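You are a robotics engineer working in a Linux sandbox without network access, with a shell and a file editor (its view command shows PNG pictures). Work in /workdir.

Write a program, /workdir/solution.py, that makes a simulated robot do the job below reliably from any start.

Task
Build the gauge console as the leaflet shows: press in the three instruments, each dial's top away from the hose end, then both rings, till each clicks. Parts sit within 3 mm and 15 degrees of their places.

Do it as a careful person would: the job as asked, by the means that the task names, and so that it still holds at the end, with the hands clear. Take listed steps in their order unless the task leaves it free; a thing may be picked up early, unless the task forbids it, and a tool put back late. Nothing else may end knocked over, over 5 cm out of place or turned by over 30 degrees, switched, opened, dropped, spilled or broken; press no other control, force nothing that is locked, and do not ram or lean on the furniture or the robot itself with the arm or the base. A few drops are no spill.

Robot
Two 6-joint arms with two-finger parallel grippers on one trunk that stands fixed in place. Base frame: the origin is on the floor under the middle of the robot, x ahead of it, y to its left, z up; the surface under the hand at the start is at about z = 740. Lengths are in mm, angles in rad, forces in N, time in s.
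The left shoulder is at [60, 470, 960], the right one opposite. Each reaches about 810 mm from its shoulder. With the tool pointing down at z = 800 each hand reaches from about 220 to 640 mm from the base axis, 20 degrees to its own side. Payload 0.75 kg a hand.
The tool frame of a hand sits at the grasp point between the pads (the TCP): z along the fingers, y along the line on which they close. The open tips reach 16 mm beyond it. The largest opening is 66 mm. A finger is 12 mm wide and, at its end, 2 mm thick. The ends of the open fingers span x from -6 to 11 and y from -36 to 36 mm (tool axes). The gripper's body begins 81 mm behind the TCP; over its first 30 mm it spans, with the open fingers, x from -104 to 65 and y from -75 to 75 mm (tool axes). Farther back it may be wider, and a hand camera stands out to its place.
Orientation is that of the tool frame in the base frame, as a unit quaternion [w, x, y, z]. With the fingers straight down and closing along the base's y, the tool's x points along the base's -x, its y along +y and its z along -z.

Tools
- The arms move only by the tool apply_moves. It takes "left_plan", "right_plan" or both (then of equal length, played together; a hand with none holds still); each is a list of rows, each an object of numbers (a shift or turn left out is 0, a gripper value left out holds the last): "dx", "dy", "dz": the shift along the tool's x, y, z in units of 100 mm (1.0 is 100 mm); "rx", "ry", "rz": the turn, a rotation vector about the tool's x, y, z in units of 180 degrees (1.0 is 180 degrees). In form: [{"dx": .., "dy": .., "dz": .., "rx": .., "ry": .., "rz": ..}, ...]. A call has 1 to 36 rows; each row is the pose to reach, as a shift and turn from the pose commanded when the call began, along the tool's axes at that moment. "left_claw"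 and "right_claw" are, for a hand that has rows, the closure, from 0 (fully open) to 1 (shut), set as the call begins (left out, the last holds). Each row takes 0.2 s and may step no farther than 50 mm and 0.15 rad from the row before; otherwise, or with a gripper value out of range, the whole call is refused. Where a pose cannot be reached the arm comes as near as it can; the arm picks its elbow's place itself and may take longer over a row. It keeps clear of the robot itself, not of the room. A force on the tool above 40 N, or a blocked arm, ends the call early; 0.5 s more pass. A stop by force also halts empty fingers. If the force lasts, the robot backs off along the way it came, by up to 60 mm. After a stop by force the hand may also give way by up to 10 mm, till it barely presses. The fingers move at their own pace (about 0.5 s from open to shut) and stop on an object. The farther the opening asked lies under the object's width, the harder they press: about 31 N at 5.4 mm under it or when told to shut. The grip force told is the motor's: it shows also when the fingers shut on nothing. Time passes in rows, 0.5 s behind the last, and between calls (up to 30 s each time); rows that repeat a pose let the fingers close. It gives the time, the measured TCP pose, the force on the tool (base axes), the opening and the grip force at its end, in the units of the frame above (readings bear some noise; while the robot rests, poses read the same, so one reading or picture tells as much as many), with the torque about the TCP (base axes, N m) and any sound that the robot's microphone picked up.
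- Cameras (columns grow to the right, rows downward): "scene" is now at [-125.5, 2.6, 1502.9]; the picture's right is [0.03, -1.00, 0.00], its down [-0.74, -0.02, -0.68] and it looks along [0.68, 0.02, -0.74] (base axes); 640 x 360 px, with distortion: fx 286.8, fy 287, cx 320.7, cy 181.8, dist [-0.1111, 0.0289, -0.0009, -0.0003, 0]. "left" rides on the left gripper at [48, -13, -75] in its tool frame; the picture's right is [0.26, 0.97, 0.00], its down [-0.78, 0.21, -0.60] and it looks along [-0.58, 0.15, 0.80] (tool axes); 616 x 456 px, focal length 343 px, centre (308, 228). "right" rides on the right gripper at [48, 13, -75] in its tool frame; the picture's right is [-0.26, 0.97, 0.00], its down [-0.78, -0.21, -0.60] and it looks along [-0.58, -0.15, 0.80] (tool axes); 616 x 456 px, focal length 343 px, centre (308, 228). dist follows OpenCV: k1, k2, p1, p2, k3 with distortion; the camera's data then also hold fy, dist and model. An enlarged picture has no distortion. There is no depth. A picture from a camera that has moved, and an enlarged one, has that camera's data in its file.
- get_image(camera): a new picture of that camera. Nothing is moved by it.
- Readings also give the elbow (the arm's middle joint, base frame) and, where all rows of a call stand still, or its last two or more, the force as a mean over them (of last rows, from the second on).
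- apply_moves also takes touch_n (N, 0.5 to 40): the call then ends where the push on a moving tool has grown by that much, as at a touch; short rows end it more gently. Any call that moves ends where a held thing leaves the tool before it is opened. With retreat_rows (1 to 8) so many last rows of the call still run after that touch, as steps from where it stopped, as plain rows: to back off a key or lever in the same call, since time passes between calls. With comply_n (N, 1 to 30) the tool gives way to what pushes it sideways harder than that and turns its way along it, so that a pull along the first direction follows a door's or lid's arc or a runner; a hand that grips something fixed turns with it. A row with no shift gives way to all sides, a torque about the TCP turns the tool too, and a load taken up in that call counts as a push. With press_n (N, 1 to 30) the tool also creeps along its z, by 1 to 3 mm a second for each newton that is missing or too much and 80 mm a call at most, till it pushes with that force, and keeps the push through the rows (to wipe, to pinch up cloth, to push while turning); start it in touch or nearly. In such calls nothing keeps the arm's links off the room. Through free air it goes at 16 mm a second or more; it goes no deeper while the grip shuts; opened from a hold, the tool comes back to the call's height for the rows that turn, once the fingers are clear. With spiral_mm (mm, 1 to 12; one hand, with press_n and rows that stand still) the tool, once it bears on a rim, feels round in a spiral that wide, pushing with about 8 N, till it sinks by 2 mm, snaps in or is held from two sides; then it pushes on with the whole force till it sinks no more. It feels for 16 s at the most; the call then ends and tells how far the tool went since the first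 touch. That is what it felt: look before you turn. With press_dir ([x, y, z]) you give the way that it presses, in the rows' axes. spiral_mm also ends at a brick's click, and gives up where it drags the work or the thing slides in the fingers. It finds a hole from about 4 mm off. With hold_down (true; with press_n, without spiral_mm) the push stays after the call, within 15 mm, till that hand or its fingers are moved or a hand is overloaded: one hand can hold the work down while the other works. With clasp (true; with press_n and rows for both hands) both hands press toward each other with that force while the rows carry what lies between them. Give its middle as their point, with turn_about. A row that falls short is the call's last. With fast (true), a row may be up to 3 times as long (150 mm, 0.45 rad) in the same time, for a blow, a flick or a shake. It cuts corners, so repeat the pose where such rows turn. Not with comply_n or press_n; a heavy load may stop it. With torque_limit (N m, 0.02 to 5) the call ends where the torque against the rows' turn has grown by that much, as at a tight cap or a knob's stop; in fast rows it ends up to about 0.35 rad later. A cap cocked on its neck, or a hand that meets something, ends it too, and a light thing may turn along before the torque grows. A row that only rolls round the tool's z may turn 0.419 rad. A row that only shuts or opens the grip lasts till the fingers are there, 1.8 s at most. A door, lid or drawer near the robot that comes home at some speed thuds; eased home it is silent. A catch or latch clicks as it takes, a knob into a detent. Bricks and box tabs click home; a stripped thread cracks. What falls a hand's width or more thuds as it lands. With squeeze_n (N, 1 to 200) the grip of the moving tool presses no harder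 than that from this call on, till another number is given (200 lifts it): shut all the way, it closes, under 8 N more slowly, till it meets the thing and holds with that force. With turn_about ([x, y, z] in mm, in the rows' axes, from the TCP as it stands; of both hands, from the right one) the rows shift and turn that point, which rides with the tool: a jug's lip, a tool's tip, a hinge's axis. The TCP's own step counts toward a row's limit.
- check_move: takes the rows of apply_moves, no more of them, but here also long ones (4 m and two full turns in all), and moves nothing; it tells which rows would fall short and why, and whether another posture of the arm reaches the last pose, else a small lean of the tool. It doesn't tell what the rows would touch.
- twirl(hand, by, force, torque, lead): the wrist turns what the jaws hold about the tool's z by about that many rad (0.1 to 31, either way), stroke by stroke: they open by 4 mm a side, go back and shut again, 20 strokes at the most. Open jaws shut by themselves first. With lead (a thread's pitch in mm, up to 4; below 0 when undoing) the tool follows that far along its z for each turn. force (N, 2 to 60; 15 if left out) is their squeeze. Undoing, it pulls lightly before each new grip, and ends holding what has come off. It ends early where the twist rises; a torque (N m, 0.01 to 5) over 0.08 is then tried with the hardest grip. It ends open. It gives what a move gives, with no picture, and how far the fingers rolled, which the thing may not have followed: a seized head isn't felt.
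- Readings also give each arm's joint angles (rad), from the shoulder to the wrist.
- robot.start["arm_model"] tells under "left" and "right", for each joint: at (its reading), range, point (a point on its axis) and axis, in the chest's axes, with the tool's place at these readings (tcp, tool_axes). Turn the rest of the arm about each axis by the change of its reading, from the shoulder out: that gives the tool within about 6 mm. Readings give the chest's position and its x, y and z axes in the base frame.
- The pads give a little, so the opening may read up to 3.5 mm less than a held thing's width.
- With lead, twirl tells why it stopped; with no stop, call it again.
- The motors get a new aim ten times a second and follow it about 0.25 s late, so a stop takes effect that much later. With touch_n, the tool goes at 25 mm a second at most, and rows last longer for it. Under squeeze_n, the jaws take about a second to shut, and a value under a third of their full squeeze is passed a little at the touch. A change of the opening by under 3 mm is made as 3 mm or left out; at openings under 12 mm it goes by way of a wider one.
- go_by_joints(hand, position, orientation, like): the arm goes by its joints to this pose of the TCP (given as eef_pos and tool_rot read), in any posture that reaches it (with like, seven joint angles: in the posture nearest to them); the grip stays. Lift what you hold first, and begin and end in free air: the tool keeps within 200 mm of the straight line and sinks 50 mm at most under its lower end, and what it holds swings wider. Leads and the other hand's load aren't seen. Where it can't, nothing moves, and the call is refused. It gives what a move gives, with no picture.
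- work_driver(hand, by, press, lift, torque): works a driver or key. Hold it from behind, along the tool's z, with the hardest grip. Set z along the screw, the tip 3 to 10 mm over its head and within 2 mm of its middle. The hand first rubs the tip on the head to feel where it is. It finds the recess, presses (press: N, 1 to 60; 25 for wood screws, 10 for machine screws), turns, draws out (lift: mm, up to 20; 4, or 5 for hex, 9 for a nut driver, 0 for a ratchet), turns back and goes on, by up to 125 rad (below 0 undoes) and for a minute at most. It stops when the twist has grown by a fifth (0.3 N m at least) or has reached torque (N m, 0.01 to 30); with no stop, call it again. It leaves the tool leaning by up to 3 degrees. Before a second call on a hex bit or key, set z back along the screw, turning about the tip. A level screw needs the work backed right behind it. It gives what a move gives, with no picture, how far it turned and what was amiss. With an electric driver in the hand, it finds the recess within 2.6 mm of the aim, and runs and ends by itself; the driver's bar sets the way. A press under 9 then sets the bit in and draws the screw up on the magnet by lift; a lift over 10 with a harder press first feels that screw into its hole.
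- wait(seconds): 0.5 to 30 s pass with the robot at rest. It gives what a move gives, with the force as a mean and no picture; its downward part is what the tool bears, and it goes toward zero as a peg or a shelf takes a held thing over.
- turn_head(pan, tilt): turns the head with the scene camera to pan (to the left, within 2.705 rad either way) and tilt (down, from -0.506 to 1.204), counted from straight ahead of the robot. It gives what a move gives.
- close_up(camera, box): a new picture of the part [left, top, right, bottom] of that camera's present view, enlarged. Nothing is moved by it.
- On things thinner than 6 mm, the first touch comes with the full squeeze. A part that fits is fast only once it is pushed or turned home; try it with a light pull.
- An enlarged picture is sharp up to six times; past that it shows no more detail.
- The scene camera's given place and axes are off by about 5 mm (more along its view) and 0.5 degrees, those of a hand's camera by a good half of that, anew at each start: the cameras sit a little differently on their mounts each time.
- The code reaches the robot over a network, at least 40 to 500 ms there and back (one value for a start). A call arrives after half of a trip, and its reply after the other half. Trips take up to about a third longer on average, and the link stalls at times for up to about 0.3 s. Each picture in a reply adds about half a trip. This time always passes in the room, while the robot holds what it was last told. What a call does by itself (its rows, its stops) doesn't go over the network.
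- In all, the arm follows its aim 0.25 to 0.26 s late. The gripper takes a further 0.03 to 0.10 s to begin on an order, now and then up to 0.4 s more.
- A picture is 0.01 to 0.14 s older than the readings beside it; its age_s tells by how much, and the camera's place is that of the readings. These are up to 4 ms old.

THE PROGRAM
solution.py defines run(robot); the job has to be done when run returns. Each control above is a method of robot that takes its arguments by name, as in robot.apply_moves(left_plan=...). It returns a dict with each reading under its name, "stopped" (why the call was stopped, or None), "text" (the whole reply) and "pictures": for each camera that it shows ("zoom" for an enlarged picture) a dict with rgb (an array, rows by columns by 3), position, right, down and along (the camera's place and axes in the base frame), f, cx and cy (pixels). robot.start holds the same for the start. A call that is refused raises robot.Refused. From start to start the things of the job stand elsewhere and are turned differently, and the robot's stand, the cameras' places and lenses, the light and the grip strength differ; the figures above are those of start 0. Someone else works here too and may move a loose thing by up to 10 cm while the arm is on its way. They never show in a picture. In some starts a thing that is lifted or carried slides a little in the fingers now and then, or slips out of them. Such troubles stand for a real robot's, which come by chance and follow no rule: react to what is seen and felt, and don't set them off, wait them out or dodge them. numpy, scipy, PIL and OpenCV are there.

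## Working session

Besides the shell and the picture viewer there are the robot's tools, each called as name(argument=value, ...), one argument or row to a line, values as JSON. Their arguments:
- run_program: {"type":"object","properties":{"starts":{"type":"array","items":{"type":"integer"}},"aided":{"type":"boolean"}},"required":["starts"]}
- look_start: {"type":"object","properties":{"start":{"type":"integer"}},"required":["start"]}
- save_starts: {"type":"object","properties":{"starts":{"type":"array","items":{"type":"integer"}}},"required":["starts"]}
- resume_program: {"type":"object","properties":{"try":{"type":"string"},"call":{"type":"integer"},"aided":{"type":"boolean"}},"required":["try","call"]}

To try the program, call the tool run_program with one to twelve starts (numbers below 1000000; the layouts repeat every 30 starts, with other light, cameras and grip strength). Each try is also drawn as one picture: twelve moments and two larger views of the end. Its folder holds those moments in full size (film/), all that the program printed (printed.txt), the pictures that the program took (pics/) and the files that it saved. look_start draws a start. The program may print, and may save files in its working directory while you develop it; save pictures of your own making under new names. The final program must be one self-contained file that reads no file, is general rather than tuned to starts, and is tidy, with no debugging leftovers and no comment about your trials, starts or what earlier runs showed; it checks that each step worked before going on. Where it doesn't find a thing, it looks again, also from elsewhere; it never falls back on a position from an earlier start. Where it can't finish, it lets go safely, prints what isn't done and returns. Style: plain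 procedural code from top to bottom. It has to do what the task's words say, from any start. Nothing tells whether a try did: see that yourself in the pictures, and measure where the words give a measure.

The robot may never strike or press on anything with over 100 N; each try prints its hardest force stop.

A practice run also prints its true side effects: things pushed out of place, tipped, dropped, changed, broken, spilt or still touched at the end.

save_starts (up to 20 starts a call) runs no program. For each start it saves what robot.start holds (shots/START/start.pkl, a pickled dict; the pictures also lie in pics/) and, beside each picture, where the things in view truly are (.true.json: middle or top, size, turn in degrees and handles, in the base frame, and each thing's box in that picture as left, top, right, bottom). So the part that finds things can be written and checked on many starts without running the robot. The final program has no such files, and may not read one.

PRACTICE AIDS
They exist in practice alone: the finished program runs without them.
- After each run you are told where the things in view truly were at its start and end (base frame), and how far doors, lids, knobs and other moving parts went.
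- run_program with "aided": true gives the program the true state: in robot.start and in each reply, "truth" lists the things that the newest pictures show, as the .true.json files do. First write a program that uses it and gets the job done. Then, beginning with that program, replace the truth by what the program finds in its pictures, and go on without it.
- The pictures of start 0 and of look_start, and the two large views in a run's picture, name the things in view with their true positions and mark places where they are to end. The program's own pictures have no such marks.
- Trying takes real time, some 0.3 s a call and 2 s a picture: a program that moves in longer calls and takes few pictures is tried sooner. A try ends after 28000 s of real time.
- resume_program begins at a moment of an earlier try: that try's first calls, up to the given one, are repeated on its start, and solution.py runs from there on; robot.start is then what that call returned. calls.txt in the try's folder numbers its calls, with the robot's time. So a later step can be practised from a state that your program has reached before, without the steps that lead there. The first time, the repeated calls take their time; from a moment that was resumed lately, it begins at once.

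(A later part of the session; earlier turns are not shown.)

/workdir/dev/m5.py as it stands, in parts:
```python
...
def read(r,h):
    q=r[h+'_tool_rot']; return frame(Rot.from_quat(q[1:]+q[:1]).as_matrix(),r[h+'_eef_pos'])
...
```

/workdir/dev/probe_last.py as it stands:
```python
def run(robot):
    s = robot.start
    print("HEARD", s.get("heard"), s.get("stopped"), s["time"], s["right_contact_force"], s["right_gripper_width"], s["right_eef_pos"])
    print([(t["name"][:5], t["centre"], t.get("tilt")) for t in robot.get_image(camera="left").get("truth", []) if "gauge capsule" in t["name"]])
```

```bash
cd /workdir; sed -n 860,1312p solution.py
```

```text
def ease(hand, name, pose, headings, leans):
    """How easily, by lean and heading, the hand holds the part at this pose; below zero it cannot."""
    a, foot, tilt = arm[hand], pose[:3, 3], (pose @ inv(levelled(pose)))[:3, :3]
    R, tcp = holding(name, headings, leans)
    R, tcp, tipped_R = tilt @ R, foot + tcp @ tilt.T, tilt @ leaning(headings, leans + tip_of(name))
    wrist = tcp - R[..., 2] * a["lengths"][2] - a["errors"][9:12]
    _, dip, bend = np.moveaxis(arm_angles(hand, wrist), -1, 0)
    _, tipped_dip, tipped_bend = np.moveaxis(arm_angles(hand, wrist + (R - tipped_R)[..., 2] * (a["lengths"][2] + 12) + 6 * UP), -1, 0)
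    under = -unit((wrist - a["shoulder"]) * [1, 1, 0]) * np.sin(dip + bend)[..., None] - UP * np.cos(dip + bend)[..., None]
    askew = np.arccos(np.clip(R[..., 1] @ unit(np.cross(UP, foot - a["shoulder"])), -1, 1))
    lowest = a["range"][1, 1] - a["zero"][1] + a["errors"][1]
    room = np.min([(lowest - dip - 0.02) * 100, (lowest - tipped_dip) * 200,
                   (np.minimum(bend, tipped_bend) - 0.25) * 30, (2.4 - bend) * 30,
                   ((under * R[..., 2]).sum(-1) - a["errors"][4] - 0.14) * 70, (-R[..., 2, 2] - 0.5) * 200, (2.2 - askew) * 20], 0)
    able, balls, near = room > 0, hand_balls(opening_for(name)), things(name)
    P = tcp[able][:, None] + balls[:, :3] @ R[able].transpose(0, 2, 1)
    own = (size(near[:, :2] - foot[:2]) < 8) & (tilt_of(pose) < 0.05)
    above = P[..., 2] - balls[:, 3] - min(BOARD_Z, foot[2])
    room[able] = np.min([room[able], 2 * spare(P, balls[:, 3], near[~own]), 2 * above[:, 12:].min(-1), 8 * above.min(-1)], 0)
    return np.where(room > 0, np.minimum(room, 9) + 8 * (1 - np.arccos(np.clip(-R[..., 2, 2], -1, 1))) + 2.2 - askew, -1.0)


def best_leg(hand, name, start, goal, any_turn, leans):
    """The easiest way for one hand to take the part from start to goal, or to goal turned anyhow: its ease, the grip, both poses."""
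    swing = 0.0 if any_turn else yaw_of(goal) - yaw_of(start)
    put = ease(hand, name, goal, HEADINGS + swing, leans)
    taken = ease(hand, name, start, HEADINGS, leans) if put.max() > 0 else put
    placed = put.max(1, keepdims=True) if any_turn else put
    both = np.where(np.minimum(taken, placed) > 0, 0.9 * np.minimum(taken, placed) + 0.05 * (taken + placed), -1.0)
    row, column = np.unravel_index(both.argmax(), both.shape)
    if any_turn:
        goal = spun(goal, yaw_of(start) + HEADINGS[put[row].argmax()] - HEADINGS[column])
    held = inv(frame(*holding(name, HEADINGS[column] - yaw_of(start), leans[row, 0])))
    return dict(ease=both.max(), hand=hand, planned=held, held=held, start=start, goal=goal, home=False)


def easiest_leg(name, start, goal, any_turn, leans=LEANS):
    return max((best_leg(hand, name, start, goal, any_turn, leans) for hand in HANDS), key=lambda leg: leg["ease"])


def free_spots(name):
    """Places on the board where the part would stand well clear of everything else."""
    low, high, r = world["board"].min(0), world["board"].max(0), PARTS[name]["r"]
    spots = np.stack(np.meshgrid(np.arange(low[0], high[0], 20), np.arange(low[1], high[1], 20), [BOARD_Z]), -1).reshape(-1, 3)
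    return spots[(on_board(spots) > r + 12) & (spare(spots[:, None], r, things(name)) > 22)]


def resting_place(name, leg):
    """The nearest free spot on which the hand can stand the part that it holds, else the place it came from."""
    hand, balls, spots = leg["hand"], hand_balls(opening_for(name)), free_spots(name)
    here = tool(hand) @ leg["held"]
    for spot in spots[np.argsort(size(spots - here[:3, 3]))]:
        goal = upright(spot, yaw_of(here) + heading_to(hand, spot) - heading_to(hand, here[:3, 3]))
        T = goal @ inv(leg["held"])
        clear = spare(carry(T, balls[:, :3]), balls[:, 3], things(name)) > 5
        if clear and min(posture(hand, shifted(T, UP * z))[1] for z in (0, 60)) > 0.1:
            return goal
    return leg["start"]


def righting(name, start):
    """A leg that takes a fallen part to a free spot near a shoulder and leaves it as upright as the hand can; or None."""
    best, spots = (-np.inf, None), free_spots(name)
    postures = [(tilt, 0.0) for tilt in (0.0, -0.3, 0.3, -0.6, 0.6)] + [(-np.pi / 2, aside) for aside in np.arange(-3, 5) * np.pi / 4]
    for hand in HANDS:
        for spot in spots[np.argsort(size(spots - arm[hand]["shoulder"]) + 0.3 * size(spots - start[:3, 3]))][:24:3]:
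            for tilt, aside in postures:
                axis = turn(UP * (heading_to(hand, spot) + aside))[:, 1]
                goal = frame(turn(axis * tilt), spot + UP * PARTS[name]["r"] * abs(np.sin(tilt)))
                leg = best_leg(hand, name, start, goal, True, ANY_LEANS)
                score = leg["ease"] - 10 * tilt ** 2 - 6 * abs(aside)
                if leg["ease"] > 0 and score > best[0]:
                    best = (score, leg)
    return best[1]


def plan(name, start):
    """The next leg of the part's way: to its seat, or else to a free spot from which a hand can take it there."""
    ring, seat = "bore" in PARTS[name], seat_of(name, world["boot"])
    if tilt_of(start) > 0.1:
        return righting(name, start)
    direct = dict(easiest_leg(name, start, seat, ring), home=True)
    if direct["ease"] > 9:
        return direct
    spots = free_spots(name)
    best = (direct["ease"] + 1 if direct["ease"] > 0 else -np.inf, direct)
    for spot in spots[np.argsort(size(spots - start[:3, 3]) + size(spots - seat[:3, 3]))][:70]:
        onward = easiest_leg(name, upright(spot), seat, True)
        if onward["ease"] < max(best[0], 0):
            continue
        swing = wrap(yaw_of(seat) - yaw_of(onward["goal"]) - yaw_of(start))
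        for share in (1.0,) if ring else (1.0, 0.5):
            leg = easiest_leg(name, start, upright(spot, yaw_of(start) + share * swing), ring)
            score = min(leg["ease"], onward["ease"]) - size(spot - start[:3, 3]) / 150 - 30 * (1 - share)
            if leg["ease"] > 0 and score > best[0]:
                best = (score, leg)
    return best[1] if best[1]["ease"] > 0 else righting(name, start)


def arm_balls(hand, T, opening):
    balls, places = hand_balls(opening), links(hand, posture(hand, T)[0])[1]
    fore = places[4] + np.outer(np.linspace(0.15, 1, 7), places[2] - places[4])
    return np.vstack([np.c_[carry(T, balls[:, :3]), balls[:, 3]], np.c_[fore, np.full(7, 38.0)]])


def clearance(A, B):
    return (size(A[:, None, :3] - B[:, :3]) - A[:, None, 3] - B[:, 3]).min()


def lookouts(hand, P, busy):
    """Poses, the best first, from which this hand's camera sees P, clear of the other arm now and when it is busy there."""
    found, radial = [], heading_to(hand, P)
    along, avoid = np.linspace(0.2, 1, 17)[:, None], np.vstack([busy, arm_balls(other(hand), tool(other(hand)), 66)])
    for distance in (230, 270, 320):
        for swing in np.radians([-45, -30, -15, 0, 15, 30, 45, 60]) * -np.sign(arm[hand]["shoulder"][1]):
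            for lean in (0.2, 0.35, 0.5, 0.65):
                T = facing(hand, P, distance, radial + swing, lean, 0.3)
                if posture(hand, T)[1] < 0.2:
                    continue
                balls, eye = arm_balls(hand, T, 66), carry(T, true_mount(hand)[:3, 3])
                free = clearance(np.hstack([P + along * (eye - P), 28 * (1 - along)]), busy)
                room = min(clearance(balls, avoid), world["board"][:, 0].max() + 80 - (balls[:, 0] + balls[:, 3]).max())
                if room > 25:
                    found.append((min(free, 10) + min(room - 50, 0) - distance / 30 - 12 * lean, T))
    return [T for _, T in sorted(found, key=lambda pair: -pair[0])]


def route(hand, name, held, goal):
    """Tool poses that take the held part to goal, as low as the things on the way allow."""
    start, balls, near = tool(hand) @ held, hand_balls(2 * PARTS[name]["r"]), things(name)
    points, radii = np.vstack([balls[:, :3], rims_of(name, held)]), np.r_[balls[:, 3], np.zeros(32)]
    for z in max(start[2, 3], goal[2, 3]) + np.arange(0, 70, 5):
        A, B = (shifted(T, UP * (z - T[2, 3])) for T in (start, goal))
        if min(spare(carry(T @ inv(held), points), radii, near) for T in line(A, B, 10)) > 11:
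            break
    return [T @ inv(held) for T in [A] + line(A, B, 35) + [goal]]


# ---------------------------------------------------------------- handling the parts

def spot_loose(view):
    """Note where the view plainly shows loose parts; the names of those."""
    shown, spots = {}, {name: spot_part(view, name) for name in missing()}
    for name in sorted(spots, key=lambda each: -spots[each][1]):
        place, match = spots[name]
        if match > 0.45 and all(size(place - T[:3, 3]) > 25 for T in shown.values()):
            shown[name] = upright(place)
    loose.update(shown)
    return list(shown)


def whole_board():
    return look("scene", np.r_[world["board"].mean(0), BOARD_Z], 190)


def hunt(name, places, attempt):
    """Look closely at these places with each hand's camera, from another side at each attempt; the part's pose, or None."""
    best = (None, 0.5)
    for P in places:
        for hand in sorted(HANDS, key=lambda each: size(P - arm[each]["shoulder"])):
            park(other(hand))
            poses = lookouts(hand, P + 18 * UP, arm_balls(other(hand), tool(other(hand)), 66))
            if poses and move(hand, [poses[3 * attempt % len(poses)]], step=40, hold=2, opening=66):
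                best = max(best, see_anyhow(hand, name, P), key=lambda fit: fit[1])
                if best[1] > 0.7:
                    return best[0]
    return best[0]


def survey(name, attempt):
    """Look for the part with the head camera and, unless it plainly stands free, with the hands' cameras; its pose, or None."""
    for hand in HANDS:
        park(hand)
    view = whole_board()
    shown = name in spot_loose(view)
    if shown and spare(loose[name][None, :3, 3], PARTS[name]["r"], things(name)) > 3:
        T = see("scene", name, loose[name], 3)
        if T is not None:
            world["before"] = (view, dict(loose))
            return T
    places = [spot_change(view, name)] if "before" in world else []
    if name in loose and all(size(P - loose[name][:3, 3]) > 15 for P in places):
        places.insert(0 if shown else 1, loose[name][:3, 3])
    T = hunt(name, places, attempt)
    for hand in HANDS:
        P = np.r_[world["board"].mean(0), BOARD_Z] + [0, arm[hand]["shoulder"][1] / 4, 0]
        if T is None:
            park(other(hand))
            if move(hand, [facing(hand, P, 320, heading_to(hand, P), 0.3, 0.1)], step=40, opening=66):
                place, match = spot_part(look(hand, P, 190), name)
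                T = hunt(name, [place], attempt) if match > 0.2 else None
    return T


def gripping(hand):
    """Whether anything is between the shut fingers; a grip that has gone slack is given time to close."""
    for _ in range(4):
        if now[hand + "_finger_force"] > 5 or not arm[hand]["shut"]:
            break
        call("wait", seconds=0.5)
    return now[hand + "_finger_force"] > 5 and now[hand + "_gripper_width"] > 3


def has(hand, name):
    """Whether the fingers stand as wide as they do on this part."""
    part = PARTS[name]
    return gripping(hand) and 2 * part.get("neck", part["r"]) - 6 < now[hand + "_gripper_width"] < 2 * part["r"] + 3


def check_grip(camera, name, leg):
    """See where the part really sits in the fingers and note it in the leg; its pose, or None if it is gone."""
    hand = leg["hand"]
    swivels = np.outer([0.12, -0.12, 0.24, -0.24], tool(hand)[:3, 1])
    seen = see(camera, name, tool(hand) @ leg["held"], 8, 0.5 * (camera != hand), swivels) if has(hand, name) else None
    if seen is not None:
        leg["held"] = inv(tool(hand)) @ seen
    return seen


def hover(name, leg):
    """Bring the open hand over the part; the part's pose as the hand's camera sees it there, or None."""
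    hand, T = leg["hand"], leg["start"] @ inv(leg["held"])
    T = shifted(T, T[:3, 2] * 42 / T[2, 2])
    return see(hand, name, leg["start"], 25) if move(hand, [shifted(T, UP * 40), T], opening=opening_for(name)) else None


def take(name, leg, T):
    """Close in on the part at T by sight and grip it; whether the fingers hold it."""
    hand, held, trail = leg["hand"], leg["held"], np.zeros(3)
    for distances in [(18,), (0,)] + [(14, 0)] * 6:
        path = [shifted(T, 0.6 * UP - trail) @ inv(held) @ upright(-UP * distance) for distance in distances]
        seen = see(hand, name, T, 6, 0) if move(hand, path, step=8, hold=4) else None
        if seen is None:
            return False
        T, off = settled(seen), gap(tool(hand) @ held, seen)
        if size(off[:2]) < 2.6 and -0.8 < off[2] < 2.2:
            break
        trail += 0.5 * (gap(tool(hand), path[-1])[:3] - trail)
    grip(hand, 0)
    leg["held"] = inv(tool(hand)) @ T
    leg["held"][1, 3] = 0
    return has(hand, name)


def well_held(leg):
    """Whether the part sits in the fingers as planned, so that they can press it home without touching the boot."""
    slip = inv(leg["planned"]) @ leg["held"]
    return -4 < slip[2, 3] < 2.2 and size(slip[:2, 3]) < 6 and tilt_of(slip) < 0.12


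def let_go(hand, name):
    grip(hand, opening_for(name) - 4 * (opening_for(name) < 66))
    rise(hand, 45)


def set_down(name, leg, goal):
    """Carry the part to a spot, lower it till it stands and let it go."""
    hand = leg["hand"]
    path = route(hand, name, leg["held"], shifted(goal, UP * 12))
    if move(hand, [T for T in path if posture(hand, T)[1] >= 0], step=20):
        check_grip(hand, name, leg)
    if gripping(hand):
        move(hand, [goal @ inv(leg["held"])], step=6, hold=2, load=1.5)
    let_go(hand, name)


def press_home(hand):
    """Push down ever harder till it clicks, then ease off."""
    before = caught()
    for force in (12, 17, 21, 25, 28, 31, 33, 34):
        if caught() > before or not bear(hand, force):
            break
    for force in (13, 5):
        if now[hand + "_contact_force"][2] > force:
            bear(hand, force)


def way_in(name, seat, held):
    """The level way toward the robot, and the tipped part's pose over the seat before it slides that way."""
    back = -unit((seat @ inv(held))[:3, 2] * [1, 1, 0])
    return back, nudge(seat, np.r_[-3.5 * back + UP * (PARTS[name]["entry"] + 7), np.cross(UP, back) * tip_of(name)])


def sink(leg, R, back):
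    """Turn the held part to the axes R while it goes down a little under a light load."""
    hand = leg["hand"]
    T = frame(R, (tool(hand) @ leg["held"])[:3, 3] - 2.5 * UP + 0.8 * back)
    return move(hand, [T @ inv(leg["held"])], step=4, hold=2, load=3.5)


def work_in(name, leg, seat):
    """Dab the tipped part along the rim till it drops or its low edge presses on the wall, then level and sink it."""
    hand, held, entry = leg["hand"], leg["held"], PARTS[name]["entry"]
    back, over = way_in(name, seat, held)
    heights, drags = [entry + 3], []
    for along in np.arange(-1, 10, 2):
        T = shifted(over, back * along + UP * (seat[2, 3] + heights[-1] - 0.5 - over[2, 3]))
        if not move(hand, [T @ inv(held), shifted(T, back - 3 * UP) @ inv(held)], step=4, hold=2, load=3):
            return False
        heights.append(gap(tool(hand) @ held, seat)[2])
        drags.append(-back @ now[hand + "_contact_force"])
        dropped = heights[-1] < max(heights[1] - 5.5, 4)
        wedged = heights[-2] < min(max(heights[1] - 3, entry - 4), heights[-1] + 0.6)
        if dropped or wedged or drags[-1] > max(drags[0] + 4, 10.5):
            break
    for share in (0.6, 0.2, 0):
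        if not sink(leg, turn(np.cross(UP, back) * tip_of(name) * share) @ seat[:3, :3], back):
            return False
    return True


def watch_seat(name, leg):
    """Set the free hand's camera to watch the part's seat; the seat's pose as it sees it, or None."""
    hand, eye, part = leg["hand"], other(leg["hand"]), PARTS[name]
    busy = np.vstack([arm_balls(hand, shifted(leg["goal"], UP * z) @ inv(leg["held"]), 2 * part["r"]) for z in (0, 30)])
    for W, reach in zip(lookouts(eye, leg["goal"][:3, 3] + UP * part["h"], busy), (12, 25, 50, 110)):
        boot = see_boot(eye, reach) if move(eye, [W], step=40, hold=3, opening=66) else None
        if boot is None:
            continue
        if size(gap(boot, world["boot"])[:2]) > 12:
            world["boot"] = upright(np.r_[boot[:2, 3], BOARD_Z], yaw_of(boot))
        if "bore" not in part:
            return levelled(seat_of(name, boot))
        below = next(each for each in fitted if PARTS[each]["cup"] == part["cup"])
        seen = see(eye, below, seat_of(below, boot), 4, 0.5)
        if seen is not None:
            return upright(carry(seen, UP * SHOULDER_H), yaw_of(leg["goal"]))
    return None


def enter(name, leg, seat):
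    """Line the part up over its seat under the other hand's camera and work it in; whether it went in."""
    hand, eye, over = leg["hand"], other(leg["hand"]), way_in(name, seat, leg["held"])[1]
    path = route(hand, name, leg["held"], shifted(over, UP * 6))
    for _ in range(12):
        seen = check_grip(eye, name, leg) if move(hand, path, step=20 if len(path) > 1 else 5, hold=2) else None
        if seen is None or tilt_of(inv(leg["planned"]) @ leg["held"]) > 0.2:
            return False
        off = gap(seen, over)
        if size(off[:2]) < 2 and size(off[3:5]) < 0.035 and abs(off[5]) < 0.08 and off[2] > -5:
            seen = check_grip(eye, name, leg) if work_in(name, leg, seat) else None
            if seen is None:
                return False
            if gap(seen, seat)[2] < PARTS[name]["entry"] / 2 + 0.5:
                return True
        path = [over @ inv(leg["held"])]
    return False


def sits(name, seen, seat):
    """Whether the part was seen down in its seat, level, and with its dial's top the right way."""
    if seen is None:
        return False
    off = gap(seen, seat)
    return size(off[:2]) < 10 and off[2] < 4.5 and tilt_of(seen) < 0.1 and ("bore" in PARTS[name] or abs(off[5]) < 0.2)


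def install(name, leg):
    """Put the held part into its seat, press it and let go; whether it is then seen to sit right."""
    seat = watch_seat(name, leg)
    if seat is None or not enter(name, leg, seat):
        return False
    press_home(leg["hand"])
    let_go(leg["hand"], name)
    seen = see(other(leg["hand"]), name, seat, 10, 0.5)
    return sits(name, seen, seat)


def press_afresh(name):
    """Press a seated instrument with the shut fingertips, or a ring in a new grip; False if it is not in its seat."""
    part, seat = PARTS[name], seat_of(name, world["boot"])
    leg = easiest_leg(name, seat, seat, True)
    hand, R = leg["hand"], (seat @ inv(leg["held"]))[:3, :3]
    park(other(hand))
    seen = hover(name, leg)
    if not sits(name, seen, seat):
        return False
    if "bore" in part:
        if take(name, leg, levelled(seen)):
            press_home(hand)
        let_go(hand, name)
    else:
        T = frame(R, carry(seen, UP * part["h"]) - R @ FINGERTIP)
        if move(hand, [shifted(T, UP * 10)], step=10, hold=4, opening=0) and move(hand, [T], step=4, hold=2, load=3):
            press_home(hand)
        rise(hand, 30)
    return True


def press_again():
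    """If the last part has not clicked, or any has popped loose, press once more; whether all in the boot have clicked."""
    for name in 3 * (fitted if "pop" in sounds else fitted[-1:]):
        covered = name not in fitted or any(PARTS[each]["cup"] == PARTS[name]["cup"] for each in fitted[fitted.index(name) + 1:])
        if caught() < len(fitted) and not covered and not press_afresh(name):
            fitted.remove(name)
    return caught() >= len(fitted)


def bring_home(name):
    """Bring one part into its seat, looking for it afresh after every leg and every mishap; whether it got there."""
    start = None
    for attempt in range(16):
        start = survey(name, attempt) if start is None else start
        if sits(name, start, seat_of(name, world["boot"])):
            return True
        leg = None if start is None else plan(name, settled(start))
        if leg is None:
            start = None
            continue
        hand = leg["hand"]
        park(other(hand))
        start = hover(name, leg)
        if start is None or size(gap(start, leg["start"])[:3]) > 15 or size(gap(start, leg["start"])[3:]) > 0.25:
            continue
        leg["start"], start = settled(start), None
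        if not take(name, leg, leg["start"]):
            let_go(hand, name)
            continue
        firm = rise(hand, 18) and check_grip(hand, name, leg) is not None and well_held(leg)
        spot_loose(whole_board())
        if firm and leg["home"] and install(name, leg):
            return True
        if gripping(hand):
            free = not leg["home"] and spare(leg["goal"][None, :3, 3], PARTS[name]["r"], things(name)) > 5
            set_down(name, leg, leg["goal"] if free else resting_place(name, leg))
        else:
            rise(hand, 25)
    return False


def run(robot):
    """Find the boot, calibrate both arms, and fit the parts in order, each only after the last has clicked."""
    global machine
    machine = robot
    for record in (now, arm, world, loose, fitted, sounds):
        record.clear()
    now.update(robot.start)
    for hand in HANDS:
        load_arm(hand)
        park(hand)
    if find_board() and all(calibrate(hand) or calibrate(hand) for hand in HANDS):
        for _ in range(3 * len(PARTS)):
            if not press_again() or not missing() or not bring_home(missing()[0]):
                break
            loose.pop(missing()[0], None)
            fitted.append(missing()[0])
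    for hand in HANDS:
        park(hand)
    if missing() or caught() < len(fitted):
        print("Not done: " + ", ".join(missing() + ["a part that has not clicked home"] * (caught() < len(fitted))))
    else:
        print("The console is built.")
```

```bash
cd /workdir; sed -n 420,860p solution.py
```

```text
def band(image, inner, outer):
    """The mean of a map over a ring round each cell."""
    r = size(np.stack(np.meshgrid(*[np.arange(-25, 26) * CELL] * 2), -1))
    weight = np.clip(np.minimum(r - inner, outer - r) / CELL + 0.5, 0, 1).astype(np.float32)
    return cv2.filter2D(image, -1, weight / weight.sum())


def spot_boot(view, middle):
    """The rough pose of the boot on the map, hose end first, and how well its shape matches."""
    rgb, P = from_above(view, middle, BOARD_Z + 9)
    dark = np.clip(1.5 - 3 * rgb.max(2) / np.median(rgb.max(2)), 0, 1).astype(np.float32)
    cells = np.stack(np.meshgrid(*[np.arange(-74, 75) * CELL] * 2, [0], indexing="ij"), -1)[:, :, 0]
    dark, best = cv2.copyMakeBorder(dark, *[74] * 4, cv2.BORDER_CONSTANT, value=0), (0.0, None)
    for yaw in np.radians(np.arange(0, 360, 5)):
        Q = carry(upright((35, 0, 0), -yaw), cells)
        shape = (abs(Q[..., 1]) < 7) & (abs(Q[..., 0] + 40) < 25)
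        for x, r in zip(CUP_X, CUP_R):
            shape |= size(Q - [x, 0, 0]) < r + CUP_WALL + 2
        near = cv2.dilate(shape.astype(np.uint8), np.ones((13, 13))) > shape
        score = cv2.matchTemplate(dark, (shape / shape.sum() - near / near.sum()).astype(np.float32), cv2.TM_CCORR)
        if score.max() > best[0]:
            best = (score.max(), upright(P.reshape(-1, 3)[score.argmax()] - 9 * UP, yaw) @ upright((-35, 0, 0)))
    return best[::-1]


def spot_board(view, boot):
    """The corners of the board that the boot lies on."""
    rgb, P = from_above(view, boot[:3, 3], BOARD_Z)
    rgb = cv2.GaussianBlur(rgb, (0, 0), 1.5)
    away = size(carry(inv(boot @ upright((55, 0, 0))), P) * [0.55, 1, 0])
    colour = np.median(rgb[(away > 50) & (away < 60)], 0)
    tint = np.log((rgb[..., 1] + 5) / (rgb[..., 0] + 5)) - np.log((colour[1] + 5) / (colour[0] + 5))
    same = cv2.morphologyEx((abs(tint) < 0.09).astype(np.uint8), cv2.MORPH_OPEN, np.ones((7, 7)))
    same[away < 45] = 1
    labels = cv2.connectedComponents(same)[1]
    cells = P[labels == labels.flat[away.argmin()]]
    return cv2.boxPoints(cv2.minAreaRect(cells[:, :2].astype(np.float32)))


def on_board(P):
    """How far inside the board's edge each place lies."""
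    corners = world["board"]
    inward = unit(np.roll(corners, -1, 0) - corners)[:, ::-1] * [-1, 1]
    return ((P[..., None, :2] - corners) * inward).sum(-1).min(-1)


def spot_part(view, name):
    """The rough place of a part on the map, and how well its colours and shape match."""
    part = PARTS[name]
    rgb, P = from_above(view, world["boot"][:3, 3], BOARD_Z + part["h"])
    margin = np.where(inside(view, project(view, P)), on_board(P), -np.inf)
    board = rgb[margin > 0]
    board = np.median(board[board.sum(1) >= np.median(board.sum(1)) * 0.8], 0)
    red, green, blue = np.log((rgb + 15) / (board + 15)).astype(np.float32).transpose(2, 0, 1)
    yellow = np.clip((green - blue) / 0.6, 0, 1)
    if "bore" in part:
        paint = yellow if name == "guard ring" else np.clip((red - green - 0.4) / 0.7, 0, 1)
        score = band(paint, part["bore"], part["r"]) - band(paint, -2, 9) - band(paint, part["r"] + 9, part["r"] + 14)
    else:
        white = np.clip(np.minimum(red / 0.25, (red - blue) / 0.15), 0, 1) * (blue > -0.15)
        navy = np.clip((blue - green) / 0.25, 0, 1)
        face = np.minimum(band(white, -2, 12), band(white, part["dial"] - 5, part["dial"] - 1.5))
        rim = band(navy, 20.5, 23)
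        score = np.minimum(face, 2 * rim) if name == "depth gauge" else face - 2 * rim
        score -= band(white, part["neck"] - 0.5, part["neck"] + 3) + band(white, 30, 35)
        for done in fitted:
            score[size(P - carry(world["boot"], [CUP_X[PARTS[done]["cup"]], 0, part["h"]])) < 22] = 0
    score[margin < -25] = 0
    return P.reshape(-1, 3)[score.argmax()] - UP * part["h"], score.max()


def spot_change(view, name):
    """The place where the board looks most unlike the last picture in which the part stood on it."""
    earlier, stood = world["before"]
    (old, P), (new, _) = (from_above(each, world["boot"][:3, 3], BOARD_Z + 15) for each in (earlier, view))
    change = np.log((new + 15) / (old + 15))
    change = np.clip(size(change - np.median(change, (0, 1))) / 0.3, 0, 1).astype(np.float32) * (on_board(P) > -50)
    for each, T in [*stood.items(), *(pair for pair in loose.items() if pair[0] != name)]:
        change[size((P - T[:3, 3])[..., :2]) < PARTS[each]["r"] + 12] = 0
    return P.reshape(-1, 3)[band(change, -2, PARTS[name]["r"]).argmax()] - 15 * UP


# ---------------------------------------------------------------- the arms

def load_arm(hand):
    """Set up the arm's model from the start's readings, as yet without errors."""
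    model = machine.start["arm_model"][hand]
    chest = frame(squared(np.array(machine.start["chest axes"]).T), machine.start["chest position"])
    points = carry(chest, np.array(model["point"])[JOINTS])
    tcp = chest @ frame(squared(np.array(model["tool_axes"]).T), model["tcp"])
    arm[hand] = dict(
        at=np.array(model["at"])[JOINTS], range=np.array(model["range"])[JOINTS], points=points, tool=tcp,
        axes=unit(np.array(model["axis"])[JOINTS] @ chest[:3, :3].T), shoulder=points[1],
        lengths=size(np.array([points[2] - points[1], points[4] - points[2], tcp[:3, 3] - points[4]])),
        mount=inv(reading(hand)) @ camera_of(machine.start["pictures"][hand]),
        errors=np.zeros(18), parked=False, shut=False)
    arm[hand]["zero"] = arm[hand]["at"][:3] - arm_angles(hand, points[4])
    arm[hand]["aim"] = aim_for(hand, motors(hand), 0)


def other(hand):
    return HANDS[1 - HANDS.index(hand)]


def heading_to(hand, p):
    d = p - arm[hand]["shoulder"]
    return np.arctan2(d[1], d[0])


def reading(hand):
    w, x, y, z = now[hand + "_tool_rot"]
    return frame(Rot.from_quat([x, y, z, w]).as_matrix(), now[hand + "_eef_pos"])


def links(hand, q):
    """The tool's pose at joint angles q, with each joint's place and axis."""
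    a, T, places, axes = arm[hand], np.eye(4), [], []
    for point, axis, angle in zip(a["points"], a["axes"], q - a["at"]):
        places.append(carry(T, point))
        axes.append(T[:3, :3] @ axis)
        R = turn(axis * angle)
        T = T @ frame(R, point - R @ point)
    return T @ a["tool"], np.array(places), np.array(axes)


def true_tool(hand, q, errors=None):
    """The tool's true pose at motor angles q: the joints sit askew and sag under the arm's weight."""
    e = arm[hand]["errors"] if errors is None else errors
    T, places, axes = links(hand, q)
    lever = np.cross(T[:3, 3] - places, -UP)
    sag = (lever * axes).sum(1) * [0, e[6] / 600, e[7] / 400, e[8] / 200, e[8] / 200, 0]
    return shifted(links(hand, q + e[:6] + sag)[0], e[9:12])


def true_mount(hand, errors=None):
    return nudge(arm[hand]["mount"], (arm[hand]["errors"] if errors is None else errors)[12:])


def solve_joints(hand, T, q, pose_at):
    for _ in range(15):
        here, (_, places, axes) = pose_at(q), links(hand, q)
        miss = gap(T, here) * [1, 1, 1, 200, 200, 200]
        if size(miss) < 0.02:
            break
        J = np.vstack([np.cross(axes, here[:3, 3] - places).T, 200 * axes.T])
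        step = np.linalg.solve(J.T @ J + 4 * np.eye(6), J.T @ miss)
        q = q + step / max(1.0, abs(step).max() / 0.5)
    return q, size(miss)


def motors(hand):
    q = np.array(now[hand + "_joint angles"])[JOINTS]
    return (q + solve_joints(hand, reading(hand), q, lambda v: links(hand, v)[0])[0]) / 2


def tool(hand):
    return true_tool(hand, motors(hand))


def arm_angles(hand, wrist):
    """Heading, upper arm's dip and elbow's bend that put the wrist at this place."""
    upper, fore, _ = arm[hand]["lengths"]
    v = wrist - arm[hand]["shoulder"]
    r = np.clip(size(v), 150, upper + fore)
    return np.stack([np.arctan2(v[..., 1], v[..., 0]) * arm[hand]["axes"][0][2],
                     -np.arcsin(v[..., 2] / size(v)) - np.arccos(np.minimum((upper ** 2 + r ** 2 - fore ** 2) / (2 * upper * r), 1)),
                     np.arccos(np.minimum((r ** 2 - upper ** 2 - fore ** 2) / (2 * upper * fore), 1))], -1)


def posture(hand, T):
    """Motor angles, elbow up, that put the tool truly at T, and the room left to the arm's limits in rad."""
    a = arm[hand]
    angles = arm_angles(hand, T[:3, 3] - T[:3, 2] * a["lengths"][2] - a["errors"][9:12])
    q = np.r_[a["zero"] + angles, 0, 0, 0]
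    straight, _, axes = links(hand, q)
    basis = np.c_[axes[3], axes[4], np.cross(axes[3], axes[4])]
    roll, pitch, spin = Rot.from_matrix(squared(basis.T @ T[:3, :3] @ straight[:3, :3].T @ basis)).as_euler("XYX")
    q[3:] = roll, pitch, spin * np.sign(axes[3] @ axes[5])
    q, miss = solve_joints(hand, T, q - a["errors"][:6], lambda v: true_tool(hand, v))
    room = min((q - a["range"][:, 0]).min(), (a["range"][:, 1] - q).min(), angles[2] - 0.12, q[4] - 0.03, 2.0 - abs(q[3]))
    return q, room if miss < 1 else -1.0


def call(method, **arguments):
    """Call the robot and note its readings and what it heard; a refusal counts as a stop."""
    try:
        reply = getattr(machine, method)(**arguments)
    except machine.Refused as why:
        return dict(stopped=str(why), text="")
    if "left_eef_pos" in reply:
        now.update(reply)
    sounds.extend(re.findall("snap|pop", str(reply.get("heard"))))
    return reply


def caught():
    """How many parts have clicked in and not popped out again."""
    return sounds.count("snap") - sounds.count("pop")


def aim_for(hand, q, way, load=0.0):
    """The motors' aim that brings the joints to q against their friction that way, the hand bearing down with load N."""
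    T, places, axes = links(hand, q)
    return q + (np.cross(T[:3, 3] - places, UP) * axes).sum(1) * (SAG - load / 1000 / STIFFNESS) + way * PLAY


def set_aim(hand, aim):
    """Give the motors this aim outright, so that the rows of later moves count from a known pose."""
    T = links(hand, aim)[0]
    reply = call("go_by_joints", hand=hand, position=T[:3, 3].tolist(), like=np.insert(aim, 2, 0).tolist(),
                 orientation=np.roll(Rot.from_matrix(T[:3, :3]).as_quat(), 1).tolist())
    arm[hand]["aim"] = aim_for(hand, motors(hand), 0) if reply["stopped"] else aim
    return not reply["stopped"]


def steer(hand, aims, step, hold, opening=None):
    """Lead the motors' aim through these joint angles; False if the arm was stopped on the way."""
    a = arm[hand]
    poses = [links(hand, a["aim"])[0]]
    for last, aim in zip([a["aim"]] + aims, aims):
        lengths = np.diff([links(hand, last + (aim - last) * k / 4)[0][:3] for k in range(5)], axis=0)
        n = int(np.ceil(4 * max(size(lengths[:, :, 3]).max() / step, np.linalg.norm(lengths[:, :, :3], axis=(1, 2)).max() / 0.17)))
        poses += [links(hand, last + (aim - last) * k / n)[0] for k in range(1, n + 1)]
        a["aim"] = aim
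    poses += poses[-1:] * hold
    claw = {} if opening is None else {hand + "_claw": float(np.clip(1 - opening / 66, 0, 1))}
    a["parked"], a["shut"] = False, a["shut"] if opening is None else opening == 0
    for first in range(0, len(poses) - 1, 36):
        steps = [gap(inv(poses[first]) @ T, np.eye(4)) / np.repeat([100, np.pi], 3) for T in poses[first + 1:first + 37]]
        rows = [dict(zip(("dx", "dy", "dz", "rx", "ry", "rz"), each.tolist())) for each in steps]
        reply = call("apply_moves", **{hand + "_plan": rows}, **claw)
        if reply["stopped"] or "out of reach" in reply["text"]:
            set_aim(hand, aim_for(hand, motors(hand), 0))
            return False
    return True


def move(hand, targets, step=30.0, hold=1, opening=None, load=0.0):
    """Move through these true poses, taking up each joint's friction first; False if the arm did not get there."""
    q, aims = motors(hand), [arm[hand]["aim"]]
    for T in targets:
        goal, room = posture(hand, T)
        if room < 0:
            return False
        way = np.sign(goal - q) * (abs(goal - q) > STILL)
        if abs(aim_for(hand, q, way, load) - aims[-1]).max() > 0.012:
            aims.append(aim_for(hand, q, way, load))
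        aims.append(aim_for(hand, goal, way, load))
        q = goal
    return steer(hand, aims[1:], step, hold, opening)


def bear(hand, force):
    """Shift the aim so that the hand pushes straight down with about this force, and not sideways."""
    a = arm[hand]
    T, places, axes = links(hand, motors(hand))
    lack = (UP * force - now[hand + "_contact_force"]) * [0.6, 0.6, 1.0]
    change = np.cross(axes, carry(T, GRIP) - places) @ -lack / 1000 / STIFFNESS
    shoulder_room = max(a["range"][1, 1] - 0.006 - a["aim"][1], 1e-6)
    return steer(hand, [a["aim"] + change / max(1.0, change[1] / shoulder_room)], 8.0, 2)


def grip(hand, opening):
    steer(hand, [], 1.0, 4, opening)


def rise(hand, by):
    return move(hand, line(tool(hand), shifted(tool(hand), UP * by), 20), step=15, hold=0)


def park(hand):
    """Take the empty hand up and to its own side, out of the head camera's view of the board."""
    a = arm[hand]
    if not a["parked"]:
        low = BOARD_Z + 90 - tool(hand)[2, 3]
        if low > 15:
            rise(hand, low)
        P = np.array([370, a["shoulder"][1] * 0.72, 950])
        T = frame(leaning(heading_to(hand, P), 0.1), P)
        a["parked"] = set_aim(hand, posture(hand, T)[0]) or move(hand, [T], step=40)


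# ---------------------------------------------------------------- looking

def enlarge(camera, pose, P, half):
    """An enlarged picture from the camera at pose that spans at least half mm to each side of P."""
    pic = machine.start["pictures"][camera]
    Q = carry(inv(pose), P)
    whole = np.array(pic["rgb"].shape[1::-1], float)
    span = whole / 2 * np.clip(half * pic["f"] / max(Q[2], 1) / (whole[1] / 2), 1 / 6, 1)
    middle = np.clip(Q[:2] / max(Q[2], 1) * pic["f"] + [pic["cx"], pic["cy"]], span, whole - span)
    box = np.r_[middle - span, middle + span].round().astype(int).tolist()
    return view_of(call("close_up", camera=camera, box=box)["pictures"]["zoom"], pose)


def look(camera, P, half):
    return enlarge(camera, world["head"] if camera == "scene" else tool(camera) @ true_mount(camera), P, half)


def see(camera, name, guess, reach, within=np.pi, tips=()):
    """The part's pose as this camera finds it near guess, tipped by one of tips if need be; or None."""
    middle = middle_of(name, guess)
    view = look(camera, middle, PARTS[name]["r"] + 10 + reach)
    spread = (10, 10, 0.01, 1e-4, 1e-4) if camera == "scene" else (10, 10, 10, 0.05, 0.05)
    T, share = fit_part(view, name, [guess] + [tipped(guess, middle, v) for v in tips], reach, spread, within)
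    return T if share > 0.3 else None


def see_anyhow(hand, name, P):
    """The part's pose near P however it lies, and the share of its edges that this hand's camera shows."""
    fits, view = [(upright(P), 0.0)], look(hand, P + 18 * UP, 65)
    every_way = np.vstack([0.35 * rays(6), 0.7 * rays(12), 1.1 * rays(14), 1.57 * rays(18), np.pi * rays(1)])
    for tips, reach, kept in ((every_way, 25, 4), (0.26 * rays(6), 16, 3), (0.15 * rays(4), 16, 2), (0.08 * rays(5), 16, 1)):
        guesses = [tipped(T, middle_of(name, T), T[:3, :3] @ v) for T, _ in fits for v in [np.zeros(3), *tips]]
        fits = [fit_part(view, name, [T], reach, (10, 10, 10, 0.15, 0.15), np.pi) for T in guesses]
        fits = sorted(((T, share * likeness(view, name, T)) for T, share in fits), key=lambda fit: -fit[1])[:kept]
    return fits[0]


def facing(hand, P, distance, heading, lean, raised):
    """The tool pose at which the hand's camera sees P from that far, raised rad off its axis toward the tool's."""
    R, mount = leaning(heading, lean), true_mount(hand)
    sight = mount[:3, :3] @ [0, -np.sin(raised), np.cos(raised)]
    return frame(R, P - R @ (mount[:3, 3] + distance * sight))


def see_boot(hand, reach):
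    """The boot's pose as this hand's camera finds it within reach mm of where it should be, or None."""
    guess, wide = world["boot"], reach > 15
    view = look(hand, carry(guess, [50, 0, 10]), 80 + reach)
    T = search(view, "boot", guess, reach, (0.9, 1, 1.1) if wide else (1,), (-0.12, 0, 0.12) if wide else (0,))
    spread = (30, 30, 30, 0.1, 0.1, 0.3) if wide else (5, 5, 5, 0.02, 0.02, 0.05)
    T, share = refine(view, "boot", T, T if wide else guess, spread, (5, 4) * wide + (3, 2, 1.2, 0.8, 0.5, 0.4))
    return T if share > 0.5 - 0.07 * len(fitted) else None


def find_board():
    """Turn the head over the table till it sees the boot, and note the boot and the board under it."""
    for middle in np.array([[560, 0, BOARD_Z], [500, 300, BOARD_Z], [500, -300, BOARD_Z], [420, 0, BOARD_Z]]):
        sight = middle - machine.start["pictures"]["scene"]["position"]
        call("turn_head", pan=float(np.arctan2(sight[1], sight[0])), tilt=float(np.arctan2(-sight[2], size(sight[:2]))))
        world["head"] = camera_of(call("get_image", camera="scene")["pictures"]["scene"])
        boot, match = spot_boot(look("scene", middle, 230), middle)
        if match < 0.45:
            continue
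        view = look("scene", carry(boot, [40, 0, 0]), 90)
        fits = [refine(view, "boot", T, T, (30, 30, 30, 1e-4, 1e-4, 0.2), (6, 5, 4, 3, 2, 2, 1.2, 0.8, 0.8))
                for T in (boot, boot @ upright((105, 0, 0), np.pi))]
        boot, share = max(fits, key=lambda fit: fit[1])
        if share > 0.4:
            world["head"], world["boot"] = (shifted(T, UP * (BOARD_Z - boot[2, 3])) for T in (world["head"], levelled(boot)))
            world["board"] = spot_board(look("scene", carry(world["boot"], [40, 0, 0]), 230), world["boot"])
            return True
    return False


def find_mount(hand):
    """Correct the camera's place on the hand by where it sees the open fingers, against the bare table."""
    a = arm[hand]
    for x, y in ((290, 0.35), (300, 0.1), (250, 0.5)):
        P = np.array([x, a["shoulder"][1] * y, 900])
        move(hand, [frame(leaning(heading_to(hand, P), 0.0), P)], step=40, opening=66)
        view = view_of(call("get_image", camera=hand)["pictures"][hand], a["mount"])
        T = search(view, "fingers", np.eye(4), 9, (0.93, 0.96, 1, 1.04, 1.07))
        T, share = refine(view, "fingers", T, np.eye(4), (5, 5, 5, 0.005, 0.005, 0.005), (3, 2, 1.2, 0.8, 0.5, 0.4))
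        if share > 0.6:
            a["mount"] = inv(T) @ a["mount"]
            return True
    return False


def calibrate(hand):
    """Sight the boot from several sides and fit the errors of the arm's readings to what was seen."""
    a, sightings, middle = arm[hand], [], upright((55, 0, 10))
    spread = np.r_[[0.04] * 3, [0.07] * 3, [0.015] * 3, 10, 10, 5, [0.7 if find_mount(hand) else 2.5] * 3, [0.005] * 3]
    boot = world["boot"] @ middle

    def misses(x):
        out = [gap(true_tool(hand, q, x * spread) @ true_mount(hand, x * spread) @ seen, boot) for q, seen in sightings]
        return np.r_[x, (np.array(out) / [1, 1, 1, 0.007, 0.007, 0.007]).ravel()]

    for distance, swing, lean, raised in ((290, 0, 0.15, 0.1), (250, 0.5, 0.45, 0.2), (240, -0.5, 0.45, 0.2), (200, 0, 0.6, 0.3),
                                          (190, 0.3, 0.5, 0.1), (310, -0.3, 0.3, 0.2), (270, 0.2, 0.3, 0.3), (220, -0.2, 0.4, 0.2)):
        if not move(hand, [facing(hand, boot[:3, 3], distance, heading_to(hand, boot[:3, 3]) + swing, lean, raised)], step=40, hold=2):
            continue
        T = see_boot(hand, 70 if not sightings else 25)
        if T is not None:
            sightings.append((motors(hand), inv(tool(hand) @ true_mount(hand)) @ T @ middle))
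            fit = least_squares(misses, a["errors"] / spread, loss="soft_l1", f_scale=2.0, max_nfev=10)
            a["errors"] = fit.x * spread
        if len(sightings) == 5:
            break
    park(hand)
    return len(sightings) >= 3


# ---------------------------------------------------------------- planning

def things(but):
    """What stands on the board apart from the part named, as upright cylinders: x, y, radius and top."""
    rows = [(*carry(world["boot"], [x, 0, 0])[:2], r + CUP_WALL, BOARD_Z + BOOT_H) for x, r in zip(CUP_X, CUP_R)]
    rows += [(*carry(world["boot"], [x, 0, 0])[:2], 9, BOARD_Z + BOOT_H) for x in (-40, -58)]
    rows += [(*middle_of(name, T)[:2], PARTS[name]["r"], T[2, 3] + PARTS[name]["h"])
             for name, T in whereabouts().items() if name != but]
    return np.array(rows)


def hand_balls(opening):
    """The hand in its tool frame as rows of middle and radius, the fingers' ends first."""
    rows = [(3 + edge * (4.8 + 0.21 * back - r), side * (opening / 2 + r), 17.5 - back, r)
            for back, r in ((3, 2), (11, 3.5), (20, 5), (32, 7.5), (47, 10), (64, 11), (82, 12))
            for edge in (-1, 1) for side in (-1, 1)]
    rows += [(0, y, -97, 26) for y in (-54, -18, 18, 54)] + [(51, y, -87, 17) for y in (-13, 13)]
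    return np.array(rows + [(-82, 0, -118, 32), (-45, 0, -130, 22), (0, 0, -145, 34), (0, 0, -195, 40)], float)


def spare(P, radii, cylinders):
    """The least room between balls at P and the cylinders."""
    aside = size(P[..., None, :2] - cylinders[:, :2]) - cylinders[:, 2]
    above = P[..., None, 2] - cylinders[:, 3]
    return ((np.hypot(np.maximum(aside, 0), np.maximum(above, 0))).min(-1) - radii).min(-1)


def opening_for(name):
    return min(66.0, 2 * PARTS[name]["r"] + 18)


def tip_of(name):
    """How much farther the hand leans to tip the part: an instrument goes in near edge first, a ring far edge first."""
    return -TIP if "bore" in PARTS[name] else TIP


def holding(name, heading, lean):
    """The tool's axes and place for holding a part whose underside's middle is at the origin."""
    R = leaning(heading, lean)
    height = 9.0 if "bore" in PARTS[name] else np.where(abs(lean) < 1.1, 21.5, 12.0)[..., None]
    return R, UP * height - R @ GRIP
```

```bash
cd /workdir; cp dev/probe_last.py solution.py; echo ok
```

```text
ok
```

resume_program(
  try="032_start6906",
  call=102,
  aided=true,
)

```text
start 6906: the program ran to its end; ended at 150 s after 1 calls; force stops 0; side effects: gc boot is still touched; gc depth is still touched; picture: runs/034_start6906/film.png
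truly, at the start (base frame, mm): pressure gauge capsule middle [530.0, 145.0, 765.0], turned -40.0 degrees; depth gauge capsule middle [510.0, -100.0, 763.0], turned -155.0 degrees; compass capsule middle [565.0, -175.0, 765.0], turned -60.0 degrees; gauge guard ring middle [590.0, 225.0, 756.0], turned 90.0 degrees; compass bezel middle [610.0, -95.0, 756.0], turned 90.0 degrees; blue hose middle [502.0, -405.0, 744.0]; console boot middle [560.0, 20.0, 760.0], turned -90.0 degrees; blue hose plug middle [607.0, -373.0, 747.0], turned -90.0 degrees; console job board middle [565.0, 20.0, 750.0], turned -90.0 degrees; blue hose plug middle [607.0, -437.0, 747.0], turned -90.0 degrees; red hose middle [502.0, -523.0, 744.0]
truly, at the end (base frame, mm): pressure gauge capsule middle [523.0, 20.0, 771.0], turned -91.0 degrees; depth gauge capsule middle [581.0, 19.0, 769.0], turned -91.0 degrees; compass capsule middle [565.0, -175.0, 765.0], turned -60.0 degrees; gauge guard ring middle [590.0, 225.0, 756.0], turned 90.0 degrees; compass bezel middle [610.0, -95.0, 756.0], turned 90.0 degrees; console boot middle [559.0, 19.0, 760.0], turned -92.0 degrees; console job board middle [565.0, 20.0, 750.0], turned -90.0 degrees; gauge console leaflet middle [828.0, 56.0, 873.0], turned -90.0 degrees; blue hose plug middle [607.0, -373.0, 747.0], turned -90.0 degrees; blue hose middle [502.0, -405.0, 744.0]
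HEARD snap None 150.2 [2.7, 2.7, 26.9] 44.5 [571.1, 27.5, 788.9]
[('press', [523.0, 20.0, 771.0], 0), ('depth', [581.0, 19.0, 769.0], 0)]
```

resume_program(
  try="032_start6906",
  call=103,
  aided=true,
)

```text
start 6906: the program ran to its end; ended at 153 s after 1 calls; force stops 0; side effects: gc boot is still touched; gc depth is still touched; picture: runs/035_start6906/film.png
truly, at the start (base frame, mm): pressure gauge capsule middle [530.0, 145.0, 765.0], turned -40.0 degrees; depth gauge capsule middle [510.0, -100.0, 763.0], turned -155.0 degrees; compass capsule middle [565.0, -175.0, 765.0], turned -60.0 degrees; gauge guard ring middle [590.0, 225.0, 756.0], turned 90.0 degrees; compass bezel middle [610.0, -95.0, 756.0], turned 90.0 degrees; blue hose middle [502.0, -405.0, 744.0]; console boot middle [560.0, 20.0, 760.0], turned -90.0 degrees; blue hose plug middle [607.0, -373.0, 747.0], turned -90.0 degrees; console job board middle [565.0, 20.0, 750.0], turned -90.0 degrees; blue hose plug middle [607.0, -437.0, 747.0], turned -90.0 degrees; red hose middle [502.0, -523.0, 744.0]
truly, at the end (base frame, mm): pressure gauge capsule middle [523.0, 20.0, 771.0], turned -91.0 degrees; depth gauge capsule middle [582.0, 19.0, 770.0], turned -91.0 degrees; compass capsule middle [565.0, -175.0, 765.0], turned -60.0 degrees; gauge guard ring middle [590.0, 225.0, 756.0], turned 90.0 degrees; compass bezel middle [610.0, -95.0, 756.0], turned 90.0 degrees; console boot middle [559.0, 19.0, 760.0], turned -91.0 degrees; console job board middle [565.0, 20.0, 750.0], turned -90.0 degrees; gauge console leaflet middle [828.0, 56.0, 873.0], turned -90.0 degrees; blue hose plug middle [607.0, -373.0, 747.0], turned -90.0 degrees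; blue hose middle [502.0, -405.0, 744.0]
HEARD pop None 152.4 [0.5, 0.2, 11.0] 44.5 [571.0, 27.4, 790.2]
[('press', [523.0, 20.0, 771.0], 0), ('depth', [582.0, 19.0, 770.0], 0)]
```

```bash
cd /workdir; cp dev/final_032.py solution.py; md5sum solution.py dev/final_032.py; python3 -c "import ast;ast.parse(open('solution.py').read());print('ok')"; cat dev/sm.py | head -60; cat dev/ents.py | head -50
```

```text
c9fc842dd6bc7b71bd5b8070f87042eb  solution.py
c9fc842dd6bc7b71bd5b8070f87042eb  dev/final_032.py
ok
"""sm.py RUN : one line a start"""
import sys,glob,re,pickle,numpy as np
for f in sorted(glob.glob("../runs/%s*/dbg.txt"%sys.argv[1]), key=lambda s:int(re.search(r"start(\d+)",s)[1])):
    L=open(f).read().split("\n"); out=[]
    for l in L:
        w=l.split()
        if len(w)<2: continue
        k=w[1]
        if k=="PLAN": out.append(" | %s%s%s@%s "%(w[2][0].upper() if "bezel" not in l else "B", "l" if " left " in l else "r", "" if " home " in l else "s", w[0].split(".")[0]))
        elif k=="PRESS": out.append(" | AGAIN ")
        elif k=="hover": out.append("h" if "None" not in w[2] else "h?")
        elif k=="part": out.append(".")
        elif k=="DROP": out.append("[DROP %s]"%l.split()[-1])
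        elif k=="found": out.append(" F"+("?" if w[3]=="None" else w[2][0]))
        elif k=="width": out.append("g")
        elif k=="at": out.append("a")
        elif k=="slide": out.append("-")
        elif k=="in": out.append("i?" if w[2]=="None" else "i%.0f"%float(re.findall(r"-?[\d.]+",l.split("[")[1])[2]))
        elif k=="bear" and "snap" in l or k=="bear" and "pop" in l: out.append("(%s %s r%.2f)"%(" ".join(re.findall("snap|pop",l)).replace("snap","S"),l.split(",")[2].split("]")[0].strip(),float(l.split("room")[1].split()[0])))
        elif k=="seated": out.append("?" if "] None" in l else "")
        elif k=="UNREACHABLE": out.append("U")
        elif k=="!" and not re.search(r"None \[\] \{'heard': '(snap|, )*'\}",l): out.append("<%s>"%re.sub(r"\s+"," ",l.split("!")[1]).replace("apply_moves","")[:70])
        elif k=="cpu": out.append(" | t=%s cpu %s"%(w[0],w[2]))
    print(re.search(r"start(\d+)",f)[1], "".join(out))
import glob,re,pickle,sys,numpy as np
from sol import NAMES
Z={'pressure gauge':772,'depth gauge':769,'compass':772,'guard ring':785,'compass bezel':784}
def entries(pats):
  for f in sorted(sum([glob.glob('../runs/%s*/dbg.txt'%p) for p in pats],[])):
    P=pickle.load(open(f.replace('dbg.txt','log.pkl'),'rb')); tru={}
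    for m,a,r in P['log']:
        for t in r.get('truth',[]) or []:
            if t['name'] in NAMES and 'time' in r: tru[(round(r['time'],1),NAMES[t['name']])]=t
    seq=[]
    for l in open(f):
        w=l.split()
        if len(w)<2: continue
        if w[1]=='PLAN': n=next(k for k in sorted(Z,key=len,reverse=True) if k in l); hand='l' if ' left ' in l else 'r'
        if w[1]=='at': seq=[]
        if w[1] in('slide','sink'):
            t=tru.get((float(w[0]),n)); seq.append((w[1],float(w[3]),float(w[5]),float(w[7]),float(w[8]),None if t is None else t['centre'][2]-Z[n],None if t is None else t.get('tilt',0)))
        if w[1]=='in': yield f[8:19].replace('_start','/'),n,hand,seq,[float(x) for x in re.findall(r'-?[\d.]+',l.split('[')[1].split(']')[0])]
if __name__=='__main__':
  E=list(entries(sys.argv[1].split(',')))
  for n in sys.argv[2].split(','):
    for f,m,hand,seq,r in E:
        if m.replace('compass bezel','bezel').startswith(n): print(n[0],f,hand,' '.join('%.1f/%.0f'%(s[2],s[3]) for s in seq if s[0]=='slide'),'>%.0f t%.0f'%(r[2],np.hypot(r[3],r[4])))
```

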